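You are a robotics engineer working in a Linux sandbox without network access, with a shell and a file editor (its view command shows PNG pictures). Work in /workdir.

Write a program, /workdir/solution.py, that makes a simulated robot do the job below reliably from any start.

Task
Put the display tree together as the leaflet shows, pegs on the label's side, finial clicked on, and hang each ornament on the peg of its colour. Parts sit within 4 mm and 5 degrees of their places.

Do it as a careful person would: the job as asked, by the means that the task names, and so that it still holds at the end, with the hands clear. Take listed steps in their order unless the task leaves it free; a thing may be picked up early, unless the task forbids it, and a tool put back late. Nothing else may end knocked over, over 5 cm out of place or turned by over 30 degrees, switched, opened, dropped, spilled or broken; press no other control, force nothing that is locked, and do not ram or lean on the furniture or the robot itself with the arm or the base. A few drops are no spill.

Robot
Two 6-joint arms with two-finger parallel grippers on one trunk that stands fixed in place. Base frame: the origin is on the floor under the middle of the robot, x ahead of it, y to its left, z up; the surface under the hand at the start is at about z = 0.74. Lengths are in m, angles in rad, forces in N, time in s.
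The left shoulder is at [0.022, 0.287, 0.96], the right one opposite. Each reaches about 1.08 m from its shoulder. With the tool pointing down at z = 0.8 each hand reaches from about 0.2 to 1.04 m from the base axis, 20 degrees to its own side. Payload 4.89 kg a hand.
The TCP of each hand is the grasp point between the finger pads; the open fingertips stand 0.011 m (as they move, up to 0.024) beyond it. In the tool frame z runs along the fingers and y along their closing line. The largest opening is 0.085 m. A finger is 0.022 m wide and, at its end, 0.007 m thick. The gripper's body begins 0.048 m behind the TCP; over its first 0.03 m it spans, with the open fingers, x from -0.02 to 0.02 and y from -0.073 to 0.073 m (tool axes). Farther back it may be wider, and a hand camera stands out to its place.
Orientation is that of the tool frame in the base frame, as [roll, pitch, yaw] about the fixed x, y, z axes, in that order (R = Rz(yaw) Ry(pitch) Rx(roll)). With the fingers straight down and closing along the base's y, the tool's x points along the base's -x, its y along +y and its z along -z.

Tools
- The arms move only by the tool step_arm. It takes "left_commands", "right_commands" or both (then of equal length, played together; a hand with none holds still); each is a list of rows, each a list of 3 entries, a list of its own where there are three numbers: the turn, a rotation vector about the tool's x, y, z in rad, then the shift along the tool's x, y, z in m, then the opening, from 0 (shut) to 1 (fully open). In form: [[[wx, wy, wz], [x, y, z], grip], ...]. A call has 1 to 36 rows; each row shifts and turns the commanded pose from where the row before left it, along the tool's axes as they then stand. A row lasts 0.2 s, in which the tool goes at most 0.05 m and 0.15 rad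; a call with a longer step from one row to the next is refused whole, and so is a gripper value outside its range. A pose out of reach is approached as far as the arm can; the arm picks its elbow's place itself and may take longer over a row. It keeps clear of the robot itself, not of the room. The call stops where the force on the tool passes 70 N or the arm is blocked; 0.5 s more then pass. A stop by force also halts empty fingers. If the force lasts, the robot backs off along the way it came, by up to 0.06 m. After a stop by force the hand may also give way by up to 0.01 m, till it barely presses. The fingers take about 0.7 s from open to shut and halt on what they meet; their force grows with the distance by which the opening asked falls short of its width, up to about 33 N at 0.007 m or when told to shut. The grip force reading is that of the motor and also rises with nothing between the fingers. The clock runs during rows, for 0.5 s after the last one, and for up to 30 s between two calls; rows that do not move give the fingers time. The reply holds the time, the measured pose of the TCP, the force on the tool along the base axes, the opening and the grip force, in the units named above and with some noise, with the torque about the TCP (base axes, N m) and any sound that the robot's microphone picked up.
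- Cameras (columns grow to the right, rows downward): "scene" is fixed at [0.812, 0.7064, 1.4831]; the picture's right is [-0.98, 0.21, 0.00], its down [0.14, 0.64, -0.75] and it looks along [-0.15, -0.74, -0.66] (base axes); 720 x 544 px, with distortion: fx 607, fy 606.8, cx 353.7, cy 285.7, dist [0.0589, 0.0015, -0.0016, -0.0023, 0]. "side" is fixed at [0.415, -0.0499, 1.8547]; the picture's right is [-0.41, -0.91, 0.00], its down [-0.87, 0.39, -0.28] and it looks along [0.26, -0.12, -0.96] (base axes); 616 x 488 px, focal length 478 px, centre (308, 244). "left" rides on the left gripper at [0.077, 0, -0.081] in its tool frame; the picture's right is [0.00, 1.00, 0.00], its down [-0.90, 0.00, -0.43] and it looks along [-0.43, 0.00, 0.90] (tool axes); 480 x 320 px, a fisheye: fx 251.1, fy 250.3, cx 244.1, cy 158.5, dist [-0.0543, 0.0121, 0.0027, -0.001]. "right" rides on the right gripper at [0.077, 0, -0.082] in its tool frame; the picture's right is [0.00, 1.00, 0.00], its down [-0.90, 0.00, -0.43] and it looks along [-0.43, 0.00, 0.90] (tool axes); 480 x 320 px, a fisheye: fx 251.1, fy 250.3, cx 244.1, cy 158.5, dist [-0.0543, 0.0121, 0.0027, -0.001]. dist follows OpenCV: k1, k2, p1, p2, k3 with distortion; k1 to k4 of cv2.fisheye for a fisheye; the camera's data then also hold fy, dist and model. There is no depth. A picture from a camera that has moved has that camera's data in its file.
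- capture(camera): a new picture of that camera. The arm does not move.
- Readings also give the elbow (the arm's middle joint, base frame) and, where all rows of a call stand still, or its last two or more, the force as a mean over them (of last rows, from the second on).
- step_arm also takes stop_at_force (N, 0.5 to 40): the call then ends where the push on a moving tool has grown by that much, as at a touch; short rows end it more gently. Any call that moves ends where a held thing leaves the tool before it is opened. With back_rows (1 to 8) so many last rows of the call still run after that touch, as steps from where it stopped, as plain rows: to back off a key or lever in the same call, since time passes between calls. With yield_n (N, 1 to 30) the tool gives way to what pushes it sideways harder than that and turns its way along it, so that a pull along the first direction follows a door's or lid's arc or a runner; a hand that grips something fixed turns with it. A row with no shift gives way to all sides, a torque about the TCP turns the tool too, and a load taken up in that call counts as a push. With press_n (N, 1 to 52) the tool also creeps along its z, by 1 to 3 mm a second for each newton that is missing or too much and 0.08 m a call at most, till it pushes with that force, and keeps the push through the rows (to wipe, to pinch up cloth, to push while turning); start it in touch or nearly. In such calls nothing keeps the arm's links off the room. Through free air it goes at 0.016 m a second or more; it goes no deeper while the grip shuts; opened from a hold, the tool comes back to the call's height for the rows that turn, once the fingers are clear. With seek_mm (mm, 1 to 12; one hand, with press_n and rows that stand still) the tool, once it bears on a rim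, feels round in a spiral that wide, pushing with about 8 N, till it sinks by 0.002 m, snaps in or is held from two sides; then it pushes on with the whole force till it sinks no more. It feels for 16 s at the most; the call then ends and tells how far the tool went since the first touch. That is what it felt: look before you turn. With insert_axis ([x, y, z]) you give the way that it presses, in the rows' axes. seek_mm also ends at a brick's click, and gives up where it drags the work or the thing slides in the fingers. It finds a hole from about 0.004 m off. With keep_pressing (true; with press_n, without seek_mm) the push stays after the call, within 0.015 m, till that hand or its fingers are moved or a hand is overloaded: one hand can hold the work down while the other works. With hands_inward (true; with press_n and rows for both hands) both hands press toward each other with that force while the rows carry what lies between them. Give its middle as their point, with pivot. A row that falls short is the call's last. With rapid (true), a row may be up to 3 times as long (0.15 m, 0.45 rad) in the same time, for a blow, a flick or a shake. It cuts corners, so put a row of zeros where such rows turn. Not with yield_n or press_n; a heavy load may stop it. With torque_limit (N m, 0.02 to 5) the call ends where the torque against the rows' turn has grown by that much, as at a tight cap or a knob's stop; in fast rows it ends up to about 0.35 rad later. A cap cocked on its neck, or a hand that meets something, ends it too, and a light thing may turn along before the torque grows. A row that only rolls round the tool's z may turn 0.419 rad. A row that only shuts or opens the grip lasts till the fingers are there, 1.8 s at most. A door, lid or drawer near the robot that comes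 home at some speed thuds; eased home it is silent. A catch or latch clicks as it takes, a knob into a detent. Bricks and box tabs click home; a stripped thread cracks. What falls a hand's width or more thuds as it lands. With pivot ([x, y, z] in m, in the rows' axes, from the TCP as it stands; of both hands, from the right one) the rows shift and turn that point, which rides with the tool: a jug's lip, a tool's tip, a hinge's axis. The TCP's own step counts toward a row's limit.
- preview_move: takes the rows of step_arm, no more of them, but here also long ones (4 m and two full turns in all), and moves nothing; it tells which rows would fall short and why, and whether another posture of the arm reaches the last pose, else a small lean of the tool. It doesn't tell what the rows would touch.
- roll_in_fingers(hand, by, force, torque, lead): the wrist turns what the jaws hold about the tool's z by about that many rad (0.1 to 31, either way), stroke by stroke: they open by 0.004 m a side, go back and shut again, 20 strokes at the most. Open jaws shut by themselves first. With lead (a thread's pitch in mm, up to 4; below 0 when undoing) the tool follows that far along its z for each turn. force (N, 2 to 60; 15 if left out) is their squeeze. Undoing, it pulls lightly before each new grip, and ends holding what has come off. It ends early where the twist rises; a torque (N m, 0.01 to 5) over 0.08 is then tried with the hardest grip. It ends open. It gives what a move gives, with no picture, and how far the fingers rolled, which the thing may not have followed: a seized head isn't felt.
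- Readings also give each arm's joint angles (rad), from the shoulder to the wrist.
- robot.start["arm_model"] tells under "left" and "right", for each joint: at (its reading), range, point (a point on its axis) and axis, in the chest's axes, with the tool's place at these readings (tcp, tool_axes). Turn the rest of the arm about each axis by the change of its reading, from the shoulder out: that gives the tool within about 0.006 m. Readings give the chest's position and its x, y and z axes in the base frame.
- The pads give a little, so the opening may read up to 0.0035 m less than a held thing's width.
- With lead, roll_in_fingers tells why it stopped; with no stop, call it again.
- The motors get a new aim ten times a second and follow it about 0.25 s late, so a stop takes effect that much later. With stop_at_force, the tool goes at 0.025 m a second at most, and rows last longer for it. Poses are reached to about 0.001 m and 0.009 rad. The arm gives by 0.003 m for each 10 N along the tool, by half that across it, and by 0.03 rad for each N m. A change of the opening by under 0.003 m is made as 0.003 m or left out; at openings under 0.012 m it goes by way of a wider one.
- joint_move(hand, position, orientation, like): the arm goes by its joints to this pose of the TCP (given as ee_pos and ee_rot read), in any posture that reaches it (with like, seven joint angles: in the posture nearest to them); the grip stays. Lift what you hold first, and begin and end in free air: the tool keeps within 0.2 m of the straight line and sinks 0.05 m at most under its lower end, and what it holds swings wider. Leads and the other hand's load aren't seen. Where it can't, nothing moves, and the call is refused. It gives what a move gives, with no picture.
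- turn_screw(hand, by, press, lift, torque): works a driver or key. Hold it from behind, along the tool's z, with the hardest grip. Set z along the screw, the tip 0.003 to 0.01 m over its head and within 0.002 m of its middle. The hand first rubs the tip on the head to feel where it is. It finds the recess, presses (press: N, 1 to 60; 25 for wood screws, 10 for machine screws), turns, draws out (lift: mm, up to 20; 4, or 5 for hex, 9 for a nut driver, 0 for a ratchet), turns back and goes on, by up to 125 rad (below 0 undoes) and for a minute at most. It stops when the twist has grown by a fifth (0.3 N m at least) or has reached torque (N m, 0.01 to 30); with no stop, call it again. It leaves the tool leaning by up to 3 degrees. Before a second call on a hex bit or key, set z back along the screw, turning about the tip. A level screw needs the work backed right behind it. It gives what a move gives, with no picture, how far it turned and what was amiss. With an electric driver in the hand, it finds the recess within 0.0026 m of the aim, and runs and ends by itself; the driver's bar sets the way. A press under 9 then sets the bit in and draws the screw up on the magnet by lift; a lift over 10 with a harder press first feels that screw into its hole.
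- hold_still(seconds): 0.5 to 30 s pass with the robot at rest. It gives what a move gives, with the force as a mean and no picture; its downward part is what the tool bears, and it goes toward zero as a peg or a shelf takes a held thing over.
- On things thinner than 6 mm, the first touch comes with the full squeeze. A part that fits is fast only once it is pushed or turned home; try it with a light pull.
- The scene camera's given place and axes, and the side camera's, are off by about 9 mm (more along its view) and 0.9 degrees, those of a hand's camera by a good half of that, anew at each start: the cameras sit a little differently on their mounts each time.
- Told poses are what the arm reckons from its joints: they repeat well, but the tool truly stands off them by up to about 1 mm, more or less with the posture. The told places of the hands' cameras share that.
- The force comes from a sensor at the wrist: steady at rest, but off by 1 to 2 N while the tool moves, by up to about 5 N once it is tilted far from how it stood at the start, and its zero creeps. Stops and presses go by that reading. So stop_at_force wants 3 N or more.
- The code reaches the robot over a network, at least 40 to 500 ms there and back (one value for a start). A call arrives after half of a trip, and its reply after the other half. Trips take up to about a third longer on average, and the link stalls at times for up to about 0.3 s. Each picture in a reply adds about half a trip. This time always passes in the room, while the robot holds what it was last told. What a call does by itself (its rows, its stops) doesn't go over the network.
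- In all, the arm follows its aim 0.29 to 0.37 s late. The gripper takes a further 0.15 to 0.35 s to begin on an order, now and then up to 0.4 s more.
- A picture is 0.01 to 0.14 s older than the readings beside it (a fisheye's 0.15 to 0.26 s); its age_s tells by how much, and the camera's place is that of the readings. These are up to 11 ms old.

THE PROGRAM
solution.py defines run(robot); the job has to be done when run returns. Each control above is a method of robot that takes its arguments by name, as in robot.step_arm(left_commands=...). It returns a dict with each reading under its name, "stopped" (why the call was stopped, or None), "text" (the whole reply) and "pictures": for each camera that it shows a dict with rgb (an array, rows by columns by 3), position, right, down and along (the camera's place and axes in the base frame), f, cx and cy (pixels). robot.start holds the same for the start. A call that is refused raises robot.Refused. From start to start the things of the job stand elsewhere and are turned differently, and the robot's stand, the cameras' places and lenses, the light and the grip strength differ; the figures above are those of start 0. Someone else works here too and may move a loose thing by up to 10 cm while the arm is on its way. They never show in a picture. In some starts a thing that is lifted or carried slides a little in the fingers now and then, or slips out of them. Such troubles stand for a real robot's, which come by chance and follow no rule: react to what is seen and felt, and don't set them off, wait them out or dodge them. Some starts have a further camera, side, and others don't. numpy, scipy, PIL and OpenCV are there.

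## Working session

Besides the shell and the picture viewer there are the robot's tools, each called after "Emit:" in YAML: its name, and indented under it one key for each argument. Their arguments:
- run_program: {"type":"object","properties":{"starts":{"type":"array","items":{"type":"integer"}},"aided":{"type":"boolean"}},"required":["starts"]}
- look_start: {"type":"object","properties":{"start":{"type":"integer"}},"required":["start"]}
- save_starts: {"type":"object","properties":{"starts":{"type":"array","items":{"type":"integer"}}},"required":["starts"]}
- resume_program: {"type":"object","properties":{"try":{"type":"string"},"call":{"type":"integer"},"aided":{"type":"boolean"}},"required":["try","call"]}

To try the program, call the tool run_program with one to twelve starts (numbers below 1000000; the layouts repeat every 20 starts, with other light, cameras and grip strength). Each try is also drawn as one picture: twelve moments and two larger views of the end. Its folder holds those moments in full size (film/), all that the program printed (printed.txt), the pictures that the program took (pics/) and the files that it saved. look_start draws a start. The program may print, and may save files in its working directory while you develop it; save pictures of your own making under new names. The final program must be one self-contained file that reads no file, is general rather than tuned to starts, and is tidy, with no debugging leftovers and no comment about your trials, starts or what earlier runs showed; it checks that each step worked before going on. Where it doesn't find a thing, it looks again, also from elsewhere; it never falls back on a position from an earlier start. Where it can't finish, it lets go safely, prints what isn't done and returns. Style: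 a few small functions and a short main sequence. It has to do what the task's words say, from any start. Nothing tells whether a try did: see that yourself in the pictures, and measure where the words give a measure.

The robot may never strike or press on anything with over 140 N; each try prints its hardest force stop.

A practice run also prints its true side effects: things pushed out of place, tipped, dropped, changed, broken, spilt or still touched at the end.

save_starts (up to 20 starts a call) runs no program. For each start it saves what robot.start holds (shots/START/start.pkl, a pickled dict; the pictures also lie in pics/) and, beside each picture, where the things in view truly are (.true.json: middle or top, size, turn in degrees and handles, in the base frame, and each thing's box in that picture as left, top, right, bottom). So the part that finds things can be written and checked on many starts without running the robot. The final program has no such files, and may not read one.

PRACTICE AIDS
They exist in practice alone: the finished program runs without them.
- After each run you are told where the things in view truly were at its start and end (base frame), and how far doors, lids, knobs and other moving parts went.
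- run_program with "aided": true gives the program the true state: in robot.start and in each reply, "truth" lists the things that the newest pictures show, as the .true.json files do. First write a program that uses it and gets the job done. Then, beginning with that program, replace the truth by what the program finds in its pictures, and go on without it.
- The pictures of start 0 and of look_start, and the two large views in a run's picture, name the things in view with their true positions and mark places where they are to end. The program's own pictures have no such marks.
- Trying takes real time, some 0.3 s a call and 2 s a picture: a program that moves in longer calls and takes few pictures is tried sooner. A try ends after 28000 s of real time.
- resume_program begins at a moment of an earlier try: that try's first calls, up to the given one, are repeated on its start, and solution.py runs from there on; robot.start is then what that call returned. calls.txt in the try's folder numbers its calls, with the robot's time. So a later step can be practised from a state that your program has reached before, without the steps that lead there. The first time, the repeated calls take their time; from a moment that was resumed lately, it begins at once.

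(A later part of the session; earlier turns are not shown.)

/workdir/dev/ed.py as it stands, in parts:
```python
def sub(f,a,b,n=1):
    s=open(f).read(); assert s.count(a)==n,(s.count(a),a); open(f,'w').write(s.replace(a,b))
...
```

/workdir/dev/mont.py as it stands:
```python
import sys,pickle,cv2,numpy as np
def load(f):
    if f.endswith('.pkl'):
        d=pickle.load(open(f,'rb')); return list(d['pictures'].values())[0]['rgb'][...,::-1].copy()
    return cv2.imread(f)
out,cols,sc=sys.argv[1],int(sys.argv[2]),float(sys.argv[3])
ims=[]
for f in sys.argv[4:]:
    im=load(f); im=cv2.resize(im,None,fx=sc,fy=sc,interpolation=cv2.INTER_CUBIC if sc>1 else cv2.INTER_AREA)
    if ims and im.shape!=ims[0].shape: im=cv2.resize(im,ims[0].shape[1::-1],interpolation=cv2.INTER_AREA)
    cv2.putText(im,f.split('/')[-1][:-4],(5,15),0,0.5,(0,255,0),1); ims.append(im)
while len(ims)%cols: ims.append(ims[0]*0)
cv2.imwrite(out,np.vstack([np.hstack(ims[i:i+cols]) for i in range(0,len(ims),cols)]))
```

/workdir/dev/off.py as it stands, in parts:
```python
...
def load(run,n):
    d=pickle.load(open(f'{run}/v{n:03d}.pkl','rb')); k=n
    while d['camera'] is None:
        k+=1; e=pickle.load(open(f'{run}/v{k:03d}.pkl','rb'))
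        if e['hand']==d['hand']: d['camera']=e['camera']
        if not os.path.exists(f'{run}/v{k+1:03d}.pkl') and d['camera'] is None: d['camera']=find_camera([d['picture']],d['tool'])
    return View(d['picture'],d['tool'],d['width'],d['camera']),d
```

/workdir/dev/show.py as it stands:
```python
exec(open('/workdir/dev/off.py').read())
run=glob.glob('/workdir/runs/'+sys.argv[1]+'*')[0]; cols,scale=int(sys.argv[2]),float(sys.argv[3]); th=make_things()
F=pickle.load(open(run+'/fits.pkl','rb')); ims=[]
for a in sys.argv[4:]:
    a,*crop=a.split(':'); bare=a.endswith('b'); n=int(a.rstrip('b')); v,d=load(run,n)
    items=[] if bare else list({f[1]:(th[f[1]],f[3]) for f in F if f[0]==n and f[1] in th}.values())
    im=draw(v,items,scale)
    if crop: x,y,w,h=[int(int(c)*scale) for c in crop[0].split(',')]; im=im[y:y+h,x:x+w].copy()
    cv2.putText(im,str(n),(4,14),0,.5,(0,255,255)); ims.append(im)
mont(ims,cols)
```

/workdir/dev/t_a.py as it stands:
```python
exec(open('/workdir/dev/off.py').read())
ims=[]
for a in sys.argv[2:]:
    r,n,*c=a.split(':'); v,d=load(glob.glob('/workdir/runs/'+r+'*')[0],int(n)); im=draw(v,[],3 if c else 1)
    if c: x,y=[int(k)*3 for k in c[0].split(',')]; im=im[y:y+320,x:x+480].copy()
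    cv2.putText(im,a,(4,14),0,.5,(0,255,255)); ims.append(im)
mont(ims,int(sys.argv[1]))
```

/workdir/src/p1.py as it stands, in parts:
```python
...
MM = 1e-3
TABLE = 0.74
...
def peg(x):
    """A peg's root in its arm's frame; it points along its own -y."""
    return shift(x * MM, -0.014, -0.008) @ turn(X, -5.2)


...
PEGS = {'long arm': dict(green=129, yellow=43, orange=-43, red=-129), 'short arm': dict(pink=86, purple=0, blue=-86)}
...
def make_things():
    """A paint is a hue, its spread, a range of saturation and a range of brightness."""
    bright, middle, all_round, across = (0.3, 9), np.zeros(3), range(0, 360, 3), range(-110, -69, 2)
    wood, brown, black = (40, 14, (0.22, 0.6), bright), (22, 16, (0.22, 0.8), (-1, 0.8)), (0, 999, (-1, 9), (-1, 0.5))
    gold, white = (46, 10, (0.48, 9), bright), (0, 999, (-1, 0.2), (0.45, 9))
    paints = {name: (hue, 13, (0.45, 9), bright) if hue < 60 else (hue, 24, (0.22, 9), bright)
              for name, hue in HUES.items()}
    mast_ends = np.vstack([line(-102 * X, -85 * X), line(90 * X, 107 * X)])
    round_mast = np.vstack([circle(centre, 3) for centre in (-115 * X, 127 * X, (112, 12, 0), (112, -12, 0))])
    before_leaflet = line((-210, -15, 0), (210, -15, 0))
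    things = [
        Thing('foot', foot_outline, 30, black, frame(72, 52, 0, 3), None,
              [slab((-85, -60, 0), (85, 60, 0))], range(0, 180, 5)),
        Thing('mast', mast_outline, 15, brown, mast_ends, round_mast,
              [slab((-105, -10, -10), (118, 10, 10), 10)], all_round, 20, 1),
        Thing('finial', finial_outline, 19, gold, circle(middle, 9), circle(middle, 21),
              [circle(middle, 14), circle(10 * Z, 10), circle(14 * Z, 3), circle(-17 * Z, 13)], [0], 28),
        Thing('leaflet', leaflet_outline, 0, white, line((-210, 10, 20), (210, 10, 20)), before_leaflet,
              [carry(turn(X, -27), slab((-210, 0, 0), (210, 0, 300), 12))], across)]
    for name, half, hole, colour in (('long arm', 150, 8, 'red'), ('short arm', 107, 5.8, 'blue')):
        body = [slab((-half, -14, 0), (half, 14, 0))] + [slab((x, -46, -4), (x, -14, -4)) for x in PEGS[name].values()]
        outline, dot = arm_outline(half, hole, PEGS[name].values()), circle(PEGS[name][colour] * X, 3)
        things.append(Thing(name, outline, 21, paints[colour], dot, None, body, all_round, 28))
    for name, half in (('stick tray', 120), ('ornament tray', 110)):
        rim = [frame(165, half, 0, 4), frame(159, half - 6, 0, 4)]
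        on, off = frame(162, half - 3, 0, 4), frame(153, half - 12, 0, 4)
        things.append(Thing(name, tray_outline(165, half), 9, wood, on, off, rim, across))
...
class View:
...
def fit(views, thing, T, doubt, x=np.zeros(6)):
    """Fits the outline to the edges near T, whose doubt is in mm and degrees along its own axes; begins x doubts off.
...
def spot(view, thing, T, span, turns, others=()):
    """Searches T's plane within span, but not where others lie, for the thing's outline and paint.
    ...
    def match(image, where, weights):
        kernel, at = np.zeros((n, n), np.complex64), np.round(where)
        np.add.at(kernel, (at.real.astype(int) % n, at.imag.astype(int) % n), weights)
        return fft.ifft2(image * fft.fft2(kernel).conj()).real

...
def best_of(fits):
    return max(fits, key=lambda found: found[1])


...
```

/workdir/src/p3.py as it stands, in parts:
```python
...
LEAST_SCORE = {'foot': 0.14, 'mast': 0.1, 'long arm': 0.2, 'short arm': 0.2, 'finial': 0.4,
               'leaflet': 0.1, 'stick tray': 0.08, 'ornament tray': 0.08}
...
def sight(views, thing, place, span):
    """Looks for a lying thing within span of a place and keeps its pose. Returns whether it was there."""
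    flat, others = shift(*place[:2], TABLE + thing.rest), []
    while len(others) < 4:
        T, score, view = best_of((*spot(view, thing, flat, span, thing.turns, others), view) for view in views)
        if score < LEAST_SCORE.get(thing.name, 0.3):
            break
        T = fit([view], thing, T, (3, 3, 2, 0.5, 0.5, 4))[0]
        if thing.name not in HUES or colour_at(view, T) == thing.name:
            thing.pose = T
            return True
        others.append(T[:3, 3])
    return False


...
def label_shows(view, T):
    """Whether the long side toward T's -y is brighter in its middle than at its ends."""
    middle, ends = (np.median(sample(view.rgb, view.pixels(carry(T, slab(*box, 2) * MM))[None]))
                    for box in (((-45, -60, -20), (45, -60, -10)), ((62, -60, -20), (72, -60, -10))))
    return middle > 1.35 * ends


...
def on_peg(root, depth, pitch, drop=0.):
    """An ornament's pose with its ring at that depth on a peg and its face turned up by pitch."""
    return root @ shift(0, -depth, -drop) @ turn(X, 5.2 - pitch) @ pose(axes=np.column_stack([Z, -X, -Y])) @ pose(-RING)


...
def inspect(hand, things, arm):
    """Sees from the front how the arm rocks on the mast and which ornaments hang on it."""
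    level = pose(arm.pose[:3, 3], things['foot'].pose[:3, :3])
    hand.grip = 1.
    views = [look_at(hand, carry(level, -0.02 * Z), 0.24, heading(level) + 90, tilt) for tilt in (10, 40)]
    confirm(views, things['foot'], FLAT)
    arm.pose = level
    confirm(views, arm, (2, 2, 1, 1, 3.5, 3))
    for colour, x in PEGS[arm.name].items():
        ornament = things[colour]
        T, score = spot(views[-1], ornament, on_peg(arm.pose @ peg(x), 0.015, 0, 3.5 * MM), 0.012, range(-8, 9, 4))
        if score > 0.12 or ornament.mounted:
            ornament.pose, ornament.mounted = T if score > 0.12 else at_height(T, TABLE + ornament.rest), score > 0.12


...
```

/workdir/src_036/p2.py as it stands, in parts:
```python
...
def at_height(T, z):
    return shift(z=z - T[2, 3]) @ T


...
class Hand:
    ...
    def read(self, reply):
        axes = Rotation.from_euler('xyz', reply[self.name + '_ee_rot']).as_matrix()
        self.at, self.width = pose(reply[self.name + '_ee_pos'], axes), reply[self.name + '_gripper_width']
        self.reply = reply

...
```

```bash
cd /workdir && python3 - <<'E'
exec(open('dev/ed.py').read())
sub(p1,"""    wood, brown, black = (40, 14, (0.22, 0.6), bright), (22, 16, (0.22, 0.8), (-1, 0.8)), (0, 999, (-1, 9), (-1, 0.5))
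""","""    wood, brown, black = (40, 45, (0.06, 9), bright), (22, 16, (0.22, 0.8), (-1, 0.8)), (0, 999, (-1, 9), (-1, 0.5))
""")
sub(p1,"(210, 0, 300), 12))], across)]","(210, 0, 300), 12))], across, cover=0.2)]")
sub(p3,"""        T, score, view = best_of((*spot(view, thing, flat, span, thing.turns, others), view) for view in views)
        if score < LEAST_SCORE.get(thing.name, 0.3):
            break
        T = fit([view], thing, T, (3, 3, 2, 0.5, 0.5, 4))[0]
        if thing.name""","""        found = []
        for view in views:
            T, score = spot(view, thing, flat, span, thing.turns, others)
            if score > LEAST_SCORE.get(thing.name, 0.3):
                T, quality = fit([view], thing, T, (3, 3, 2, 0.5, 0.5, 4))
                found.append((T, score * quality, view))
        if not found:
            break
        T, _, view = best_of(found)
        if thing.name""")
E
sed -n '/^def sight/,/^def look_at/p' src/p3.py; time python3 dev/t_sv2.py 1
```

```text
def sight(views, thing, place, span):
    """Looks for a lying thing within span of a place and keeps its pose. Returns whether it was there."""
    flat, others = shift(*place[:2], TABLE + thing.rest), []
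    while len(others) < 4:
        found = []
        for view in views:
            T, score = spot(view, thing, flat, span, thing.turns, others)
            if score > LEAST_SCORE.get(thing.name, 0.3):
                T, quality = fit([view], thing, T, (3, 3, 2, 0.5, 0.5, 4))
                found.append((T, score * quality, view))
        if not found:
            break
        T, _, view = best_of(found)
        if thing.name not in HUES or colour_at(view, T) == thing.name:
            thing.pose = T
            return True
        others.append(T[:3, 3])
    return False


def find(hand, thing, likely=None):
    """Looks down on the thing's likely or last place, and failing that all over the table. Returns the picture."""
    places = [(*place, 0.2) for place in LOOKOUTS[hand.name] + [(0.72, -0.08), (0.55, -0.08)]]
    for x, y, span in [(*(thing.pose[:2, 3] if likely is None else likely), 0.15)] + places:
        overhead(hand, x, y)
        view = hand.look()
        if sight([view], thing, (x, y), span):
            return view
    raise Missed('the %s is not to be seen' % thing.name)


def survey(hand, things):
    """Learns where the hand's camera sits and where the things on its side of the table lie.

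    The stick tray is sought round the sticks, the leaflet beyond the ornament tray.
    """
    shots = []
    for place in LOOKOUTS[hand.name]:
        overhead(hand, *place)
        shots.append((hand.picture(), hand.at))
    hand.camera = find_camera([picture for picture, _ in shots], hand.at)
    views = [View(*shot, hand.width, hand.camera) for shot in shots]

    def locate(name, likely=np.mean(LOOKOUTS[hand.name], 0) + (0.05, -0.03), span=0.28):
        if not sight(views, things[name], likely, span):
            find(hand, things[name], likely)
        return things[name].pose[:2, 3]

    if hand.side > 0:
        places = [locate(name) for name in (*STICKS, 'foot', 'finial')]
        locate('stick tray', np.median(places[:3], 0), 0.1)
    else:
        x, y = [locate(name) for name in (*HUES, 'ornament tray')][-1]
        locate('leaflet', (x + 0.33, y), 0.12)
        hand.fence = y - 0.07


def look_at(hand, point, distance, bearing, tilt):
[]
real	4m1.477s
user	7m35.382s
sys	0m5.809s
```

```bash
cd /workdir && python3 - <<'E'
import glob,re,collections,numpy as np
S=collections.defaultdict(list)
for d in sorted(glob.glob('runs/03[0-25]_*')+glob.glob('runs/02[7-9]_*')):
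    try: L=open(d+'/log.txt').read().split('\n')
    except: continue
    step=''
    for i,l in enumerate(L):
        if l.startswith('=='): step=l[3:]
        m=re.match(r' +(spot|hung) v(\d+) (.*?) \[.*s (\S+)',l)
        if m and not step.startswith('survey'):
            if m[1]=='spot' and (m[3] in step or m[3]=='foot'): S[m[3] if m[3] not in 'green yellow orange red pink purple blue' else m[3]].append((float(m[4]),d[5:],int(m[2])))
            if m[1]=='hung' and (float(m[4])>.08): S['hung '+m[3]].append((float(m[4]),d[5:],int(m[2])))
        m=re.match(r' +label ratio (\S+)',l)
        if m: S['label'].append((abs(np.log(float(m[1])/1.35)).round(2).item(),d[5:],float(m[1])))
for k,v in S.items(): v.sort(); print(k,len(v),'med',v[len(v)//2][0],v[:5])
E
```

```text
finial 232 med 0.65 [(0.11, '027_start71', 106), (0.11, '027_start71', 133), (0.14, '027_start71', 142), (0.17, '027_start71', 105), (0.17, '027_start71', 127)]
foot 146 med 0.31 [(0.1, '027_start71', 119), (0.1, '029_start43', 105), (0.1, '029_start47', 144), (0.1, '029_start52', 123), (0.1, '029_start58', 116)]
label 131 med 0.74 [(0.17, '031_start56', 1.14), (0.21, '030_start56', 1.09), (0.21, '030_start56', 1.09), (0.22, '031_start56', 1.08), (0.31, '032_start113', 0.99)]
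mast 40 med 0.26 [(0.15, '032_start115', 13), (0.2, '027_start25', 16), (0.2, '030_start25', 13), (0.2, '031_start25', 13), (0.21, '027_start25', 21)]
long arm 42 med 0.41 [(0.24, '032_start106', 27), (0.36, '027_start71', 31), (0.36, '031_start50', 24), (0.37, '027_start25', 35), (0.37, '029_start58', 20)]
green 47 med 0.58 [(0.47, '032_start106', 32), (0.48, '032_start111', 25), (0.49, '032_start113', 29), (0.52, '027_start66', 37), (0.52, '029_start58', 25)]
hung green 175 med 0.49 [(0.4, '031_start50', 42), (0.4, '031_start50', 90), (0.42, '031_start50', 35), (0.42, '031_start50', 49), (0.43, '031_start50', 56)]
yellow 36 med 0.55 [(0.53, '027_start62', 51), (0.53, '027_start71', 44), (0.53, '029_start43', 36), (0.53, '029_start47', 36), (0.53, '031_start25', 42)]
hung yellow 140 med 0.5 [(0.23, '032_start106', 52), (0.24, '032_start106', 96), (0.25, '032_start106', 45), (0.25, '032_start106', 59), (0.39, '032_start113', 42)]
orange 40 med 0.57 [(0.48, '029_start43', 43), (0.5, '032_start109', 43), (0.51, '027_start61', 49), (0.51, '027_start63', 56), (0.51, '027_start69', 52)]
hung orange 105 med 0.47 [(0.2, '032_start106', 52), (0.23, '032_start106', 59), (0.28, '032_start106', 96), (0.42, '027_start62', 64), (0.42, '027_start66', 57)]
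red 35 med 0.57 [(0.53, '032_start106', 53), (0.54, '029_start47', 50), (0.54, '032_start109', 50), (0.54, '032_start112', 53), (0.54, '035_start109', 50)]
hung red 70 med 0.43 [(0.35, '032_start106', 59), (0.37, '027_start25', 73), (0.37, '027_start66', 64), (0.37, '029_start47', 163), (0.37, '029_start52', 129)]
short arm 46 med 0.44 [(0.4, '027_start62', 74), (0.4, '027_start71', 72), (0.41, '027_start25', 76), (0.41, '027_start64', 79), (0.41, '030_start25', 82)]
pink 50 med 0.58 [(0.5, '030_start32', 67), (0.51, '031_start25', 70), (0.51, '032_start114', 70), (0.53, '027_start25', 86), (0.53, '030_start32', 70)]
hung pink 147 med 0.46 [(0.15, '031_start44', 90), (0.16, '032_start107', 77), (0.17, '032_start106', 80), (0.17, '032_start106', 87), (0.18, '031_start44', 83)]
purple 41 med 0.57 [(0.4, '032_start105', 89), (0.41, '032_start105', 88), (0.42, '032_start105', 80), (0.42, '032_start105', 81), (0.43, '032_start105', 87)]
hung purple 105 med 0.5 [(0.29, '029_start52', 131), (0.33, '035_start105', 93), (0.34, '032_start107', 77), (0.35, '029_start47', 82), (0.35, '029_start47', 165)]
blue 36 med 0.5 [(0.43, '032_start106', 81), (0.43, '032_start112', 84), (0.47, '029_start52', 81), (0.48, '029_start47', 83), (0.48, '030_start32', 87)]
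hung blue 78 med 0.48 [(0.31, '029_start52', 131), (0.41, '027_start66', 100), (0.43, '029_start43', 87), (0.43, '029_start43', 144), (0.43, '032_start107', 92)]
```

```bash
cd /workdir && python3 - <<'E'
import glob,re,collections,numpy as np
lab=[];hung=[]
for d in sorted(glob.glob('runs/03[0-5]_*')+glob.glob('runs/02[2-9]_*')):
    try: L=open(d+'/log.txt').read().split('\n')
    except: continue
    for l in L:
        m=re.match(r' +label ratio (\S+)',l)
        if m: lab.append((float(m[1]),d[5:]))
        m=re.match(r' +hung v(\d+) (.*?) \[.*s (\S+)',l)
        if m: hung.append((float(m[3]),m[2],d[5:],int(m[1])))
lab.sort(); print([x for x in lab if 1.0<x[0]<2.3])
hung.sort(); print([x for x in hung if .025<x[0]<.2], sum(x[0]<=.025 for x in hung))
E
python3 dev/show.py 4 031_start44:90 032_start107:77 032_start106:80 032_start106:52 031_start56:9 031_start56:10 031_start56:11 031_start56:12 2>&1 | tail -3; grep -n -B1 "label ratio" runs/031_start56/log.txt | cut -c1-150
```

```text
[(1.01, '024_start36'), (1.01, '024_start36'), (1.02, '022_start23'), (1.08, '031_start56'), (1.09, '030_start56'), (1.09, '030_start56'), (1.11, '024_start56'), (1.12, '024_start56'), (1.14, '031_start56'), (1.5, '033_start114')]
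[(0.03, 'orange', '023_start37', 31), (0.03, 'orange', '027_start62', 57), (0.03, 'orange', '027_start66', 43), (0.03, 'orange', '027_start66', 50), (0.03, 'orange', '027_start69', 51), (0.03, 'orange', '032_start105', 41), (0.03, 'orange', '032_start105', 48), (0.03, 'orange', '035_start105', 41), (0.03, 'orange', '035_start105', 48), (0.03, 'yellow', '023_start37', 31), (0.03, 'yellow', '024_start53', 38), (0.03, 'yellow', '030_start56', 31), (0.03, 'yellow', '031_start25', 41), (0.03, 'yellow', '031_start56', 31), (0.04, 'yellow', '022_start26', 41), (0.04, 'yellow', '023_start33', 38), (0.04, 'yellow', '024_start36', 35), (0.04, 'yellow', '024_start56', 31), (0.06, 'blue', '024_start48', 66), (0.06, 'blue', '024_start48', 73), (0.06, 'blue', '032_start115', 70), (0.06, 'blue', '032_start115', 77), (0.06, 'yellow', '027_start66', 43), (0.06, 'yellow', '032_start113', 35), (0.08, 'blue', '025_start68', 86), (0.09, 'blue', '025_start68', 76), (0.15, 'pink', '031_start44', 90), (0.16, 'pink', '032_start107', 77), (0.17, 'pink', '032_start106', 80), (0.17, 'pink', '032_start106', 87), (0.18, 'pink', '031_start44', 83), (0.18, 'pink', '032_start106', 98), (0.19, 'pink', '031_start44', 76), (0.19, 'pink', '031_start44', 98), (0.19, 'pink', '032_start106', 73)] 680
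    run=glob.glob('/workdir/runs/'+sys.argv[1]+'*')[0]; cols,scale=int(sys.argv[2]),float(sys.argv[3]); th=make_things()
        ~~~~~~~~~~~~~~~~~~~~~~~~~~~~~~~~~~~~~~~~~~~^^^
IndexError: list index out of range
72-      fit v8 foot [936.4 -47.8 769.9|149.9 -0.0 -0.1] moved (1.3 1.4 -0.1|-0.1 -0.0 -0.1) q 0.77 TRUE [0.936, -0.048, 0.755] yaw -30.0 tilt 0 z [0.
73:      label ratio 1.14 [936.4 -47.8 769.9|149.9 -0.0 -0.1] TRUE [0.936, -0.048, 0.755] yaw -30.0 tilt 0 z [0.74, 0.77]
--
100-      fit v14 foot [936.2 -47.6 769.9|150.0 -0.0 -0.1] moved (1.5 1.2 -0.1|-0.1 -0.0 -0.2) q 0.70 TRUE [0.936, -0.048, 0.755] yaw -30.0 tilt 0 z [
101:      label ratio 1.08 [936.2 -47.6 769.9|150.0 -0.0 -0.1] TRUE [0.936, -0.048, 0.755] yaw -30.0 tilt 0 z [0.74, 0.77]
--
117-      fit v17 foot [768.5 -29.8 769.9|-179.6 0.0 0.0] moved (1.2 0.7 -0.1|0.0 0.0 -0.1) q 0.77 TRUE [0.768, -0.029, 0.755] yaw 0.0 tilt 0 z [0.74,
118:      label ratio 0.88 [768.5 -29.8 769.9|-179.6 0.0 0.0] TRUE [0.768, -0.029, 0.755] yaw 0.0 tilt 0 z [0.74, 0.77]
```

```bash
cd /workdir && grep -h "label ratio" runs/0*/log.txt | awk '$3>1.4{print $3}' | sort -n | head -8 | tr '\n' ' '; python3 dev/mont.py 4 031_start44:90 032_start107:77 032_start106:80 032_start106:52 025_start68:76 032_start115:70 027_start66:43 031_start56:8 2>&1 | tail -3
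```

```text
1.50 2.69 2.78 2.82 2.86 2.87 2.87 2.89     out,cols,sc=sys.argv[1],int(sys.argv[2]),float(sys.argv[3])
                            ~~~^^^^^^^^^^^^^
ValueError: invalid literal for int() with base 10: '031_start44:90'
```

View /workdir/view/a.png

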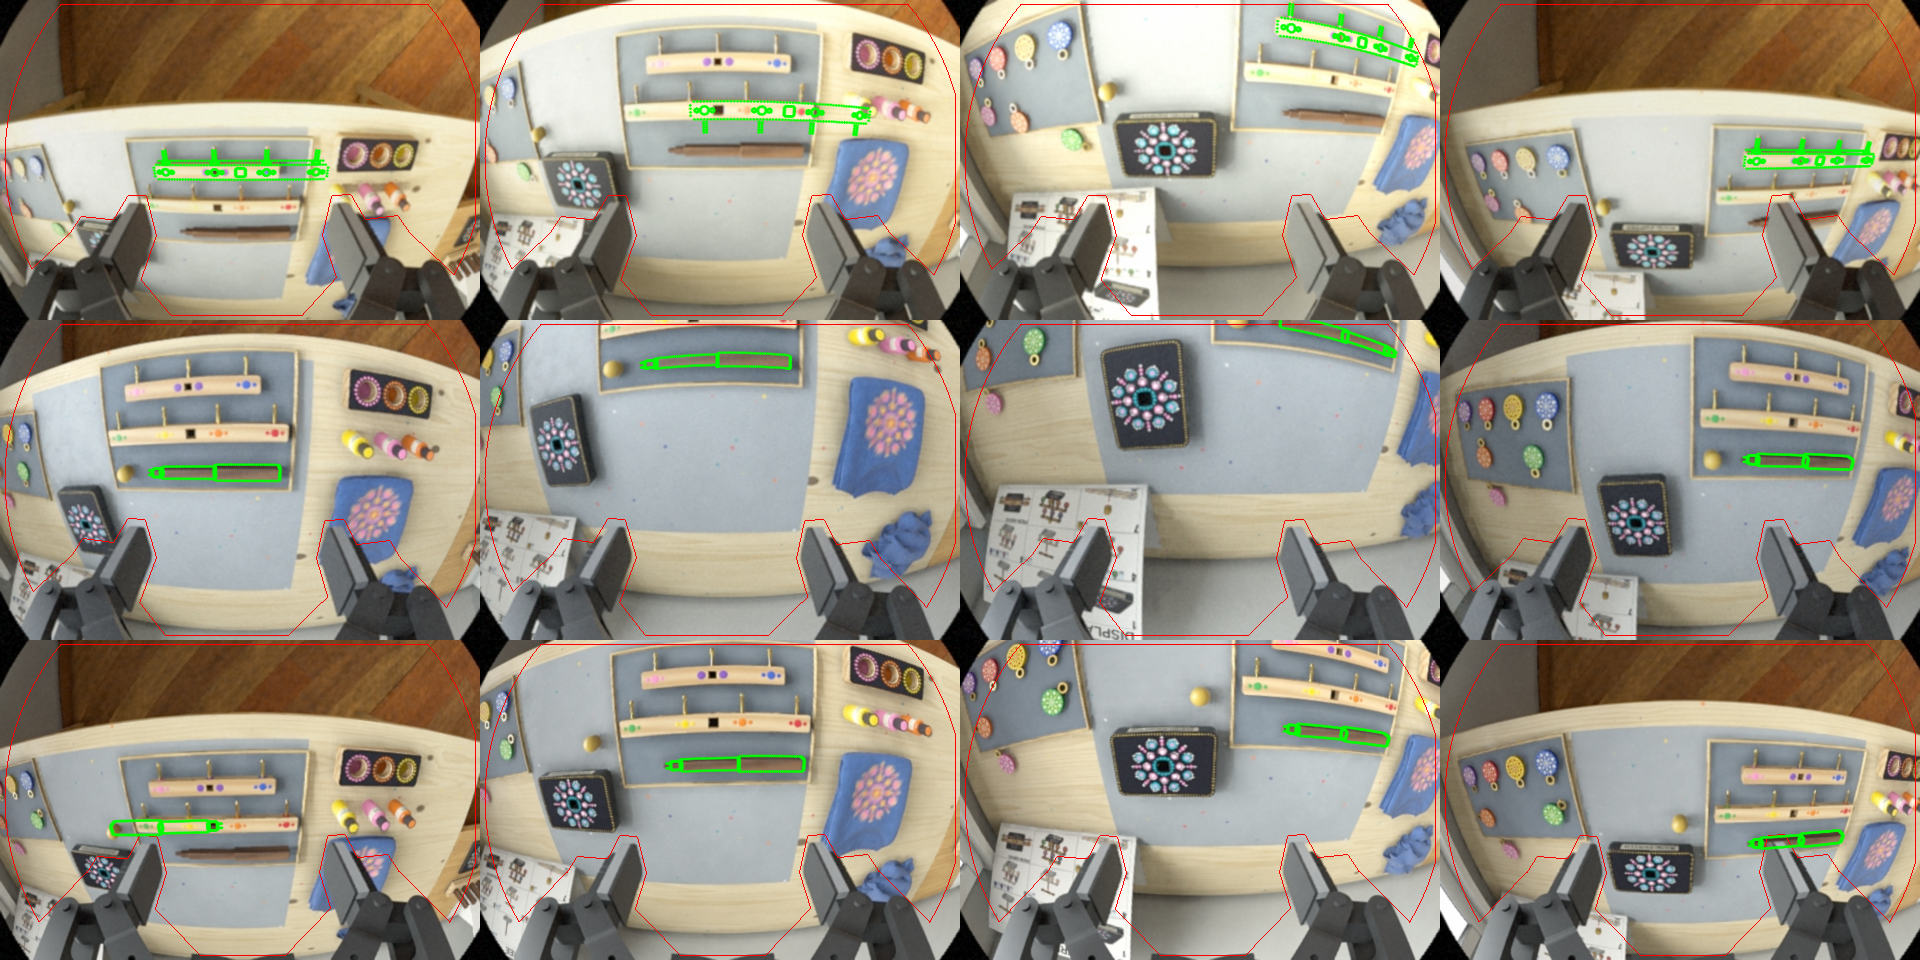

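```bash
cd /workdir && python3 dev/t_a.py 4 031_start44:90 032_start107:77 032_start106:80 032_start106:52 025_start68:76 032_start115:70 027_start66:43 031_start56:8 2>&1 | tail -3
```

```text
(no output)
```

View /workdir/view/a.png

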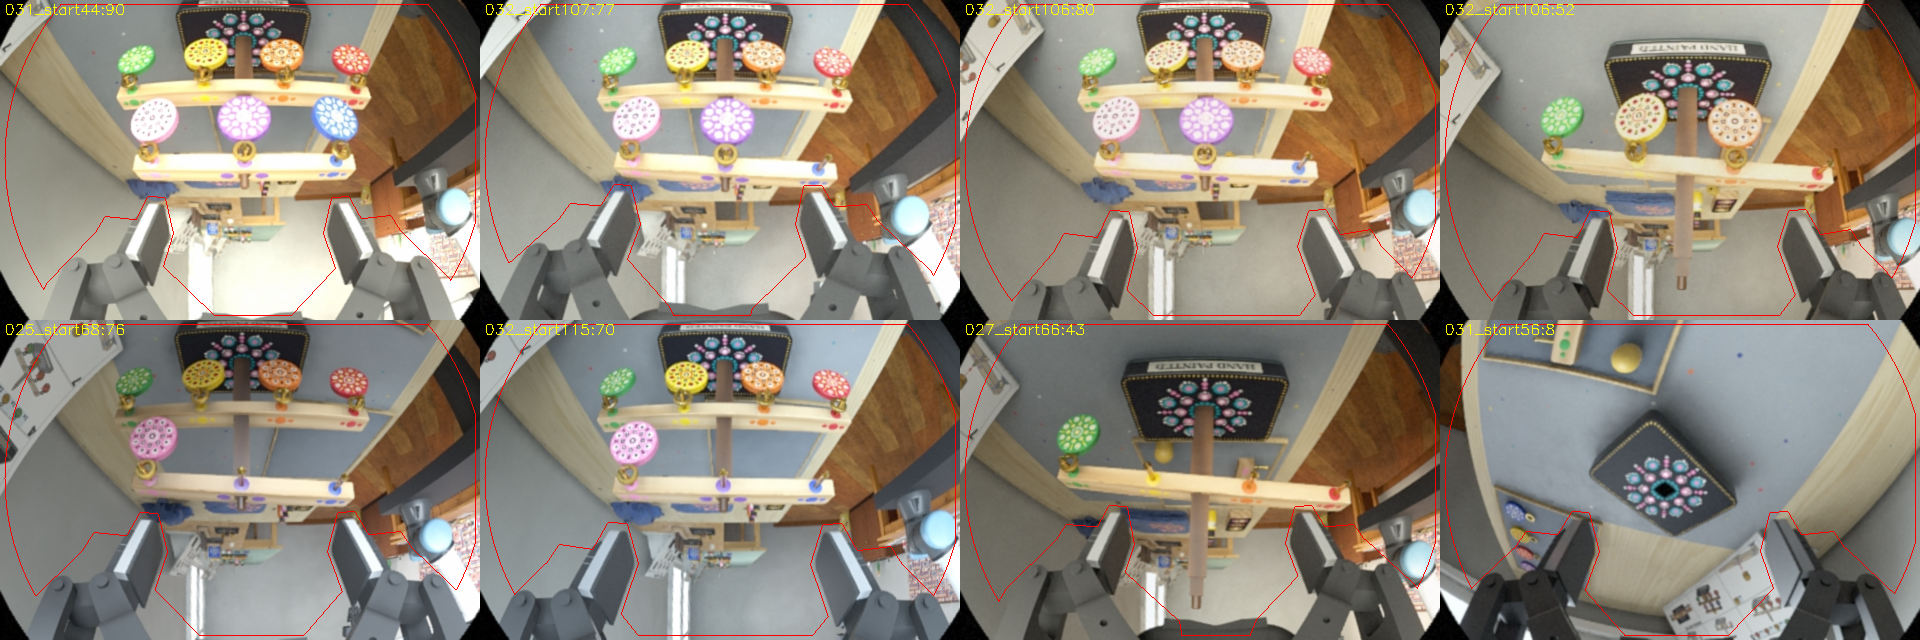

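```bash
cd /workdir && cat > dev/t_hung.py <<'E'
exec(open('/workdir/dev/sv.py').read().split("\nif __name__")[0])
from multiprocessing import Pool
def job(d):
    try: F=pickle.load(open(d+'/fits.pkl','rb')); L=open(d+'/log.txt').read()
    except: return []
    th=make_things(); out=[]
    for n,c,s in re.findall(r'hung v(\d+) (.*?) \[.*s (\S+)',L):
        n=int(n); arm=next(a for a in PEGS if c in PEGS[a]); A=[f[3] for f in F if f[0]==n and f[1]==arm]
        if not A: continue
        v,_=load(d,n); t=copy(th[c]); t.paint=(0,999,(-1,9),(-1,9))
        out.append((float(s),spot(v,t,on_peg(A[-1]@peg(PEGS[arm][c]),0.015,0,3.5*MM),0.012,range(-8,9,4))[1],c,d[-12:],n))
    return out
R=sum(Pool(2).map(job,sorted(glob.glob('/workdir/runs/03[0-5]_*')+glob.glob('/workdir/runs/02[4-9]_*'))),[])
f=lambda r:[(a,round(float(b),2),*c) for a,b,*c in r]
print(len(R)); print('hung',f(sorted([r for r in R if r[0]>.12],key=lambda r:r[1])[:8])); print('empty',f(sorted([r for r in R if r[0]<=.12],key=lambda r:-r[1])[:8]))
E
time python3 dev/t_hung.py
```

```text
1870
hung [(0.29, 0.29, 'purple', '/029_start52', 131), (0.3, 0.3, 'pink', '/029_start52', 131), (0.31, 0.31, 'blue', '/029_start52', 131), (0.33, 0.33, 'red', '/025_start68', 54), (0.33, 0.33, 'purple', '035_start105', 93), (0.34, 0.34, 'purple', '032_start107', 77), (0.34, 0.34, 'purple', '/024_start59', 82), (0.35, 0.35, 'purple', '/029_start47', 82)]
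empty [(0.03, 0.35, 'orange', '/027_start62', 57), (0.02, 0.34, 'orange', '/027_start62', 50), (0.03, 0.29, 'yellow', '/024_start53', 38), (0.01, 0.28, 'orange', '/024_start40', 42), (0.0, 0.28, 'orange', '/024_start50', 48), (0.0, 0.27, 'orange', '/024_start50', 41), (0.02, 0.26, 'orange', '/024_start40', 35), (0.0, 0.26, 'blue', '032_start108', 70)]
real	0m13.975s
user	0m23.225s
sys	0m2.163s
```

```bash
cd /workdir && python3 - <<'E'
exec(open('dev/ed.py').read())
sub(p3,"""        if score > 0.12 or ornament.mounted:
            ornament.pose, ornament.mounted = T if score > 0.12 else at_height(T, TABLE + ornament.rest), score > 0.12
""","""        if score > (0.12 if ornament.mounted else 0.25):
            ornament.pose, ornament.mounted = T, True
        elif ornament.mounted:
            ornament.pose, ornament.mounted = at_height(T, TABLE + ornament.rest), False
""")
sub(p3,"middle > 1.35 * ends","middle > 1.7 * ends")
E
./build.sh src/p1.py src/p2.py src/p3.py; awk 'length>120{print FNR": "$0}' solution.py; cp -r src src_037
```

```text
1290 solution.py
```

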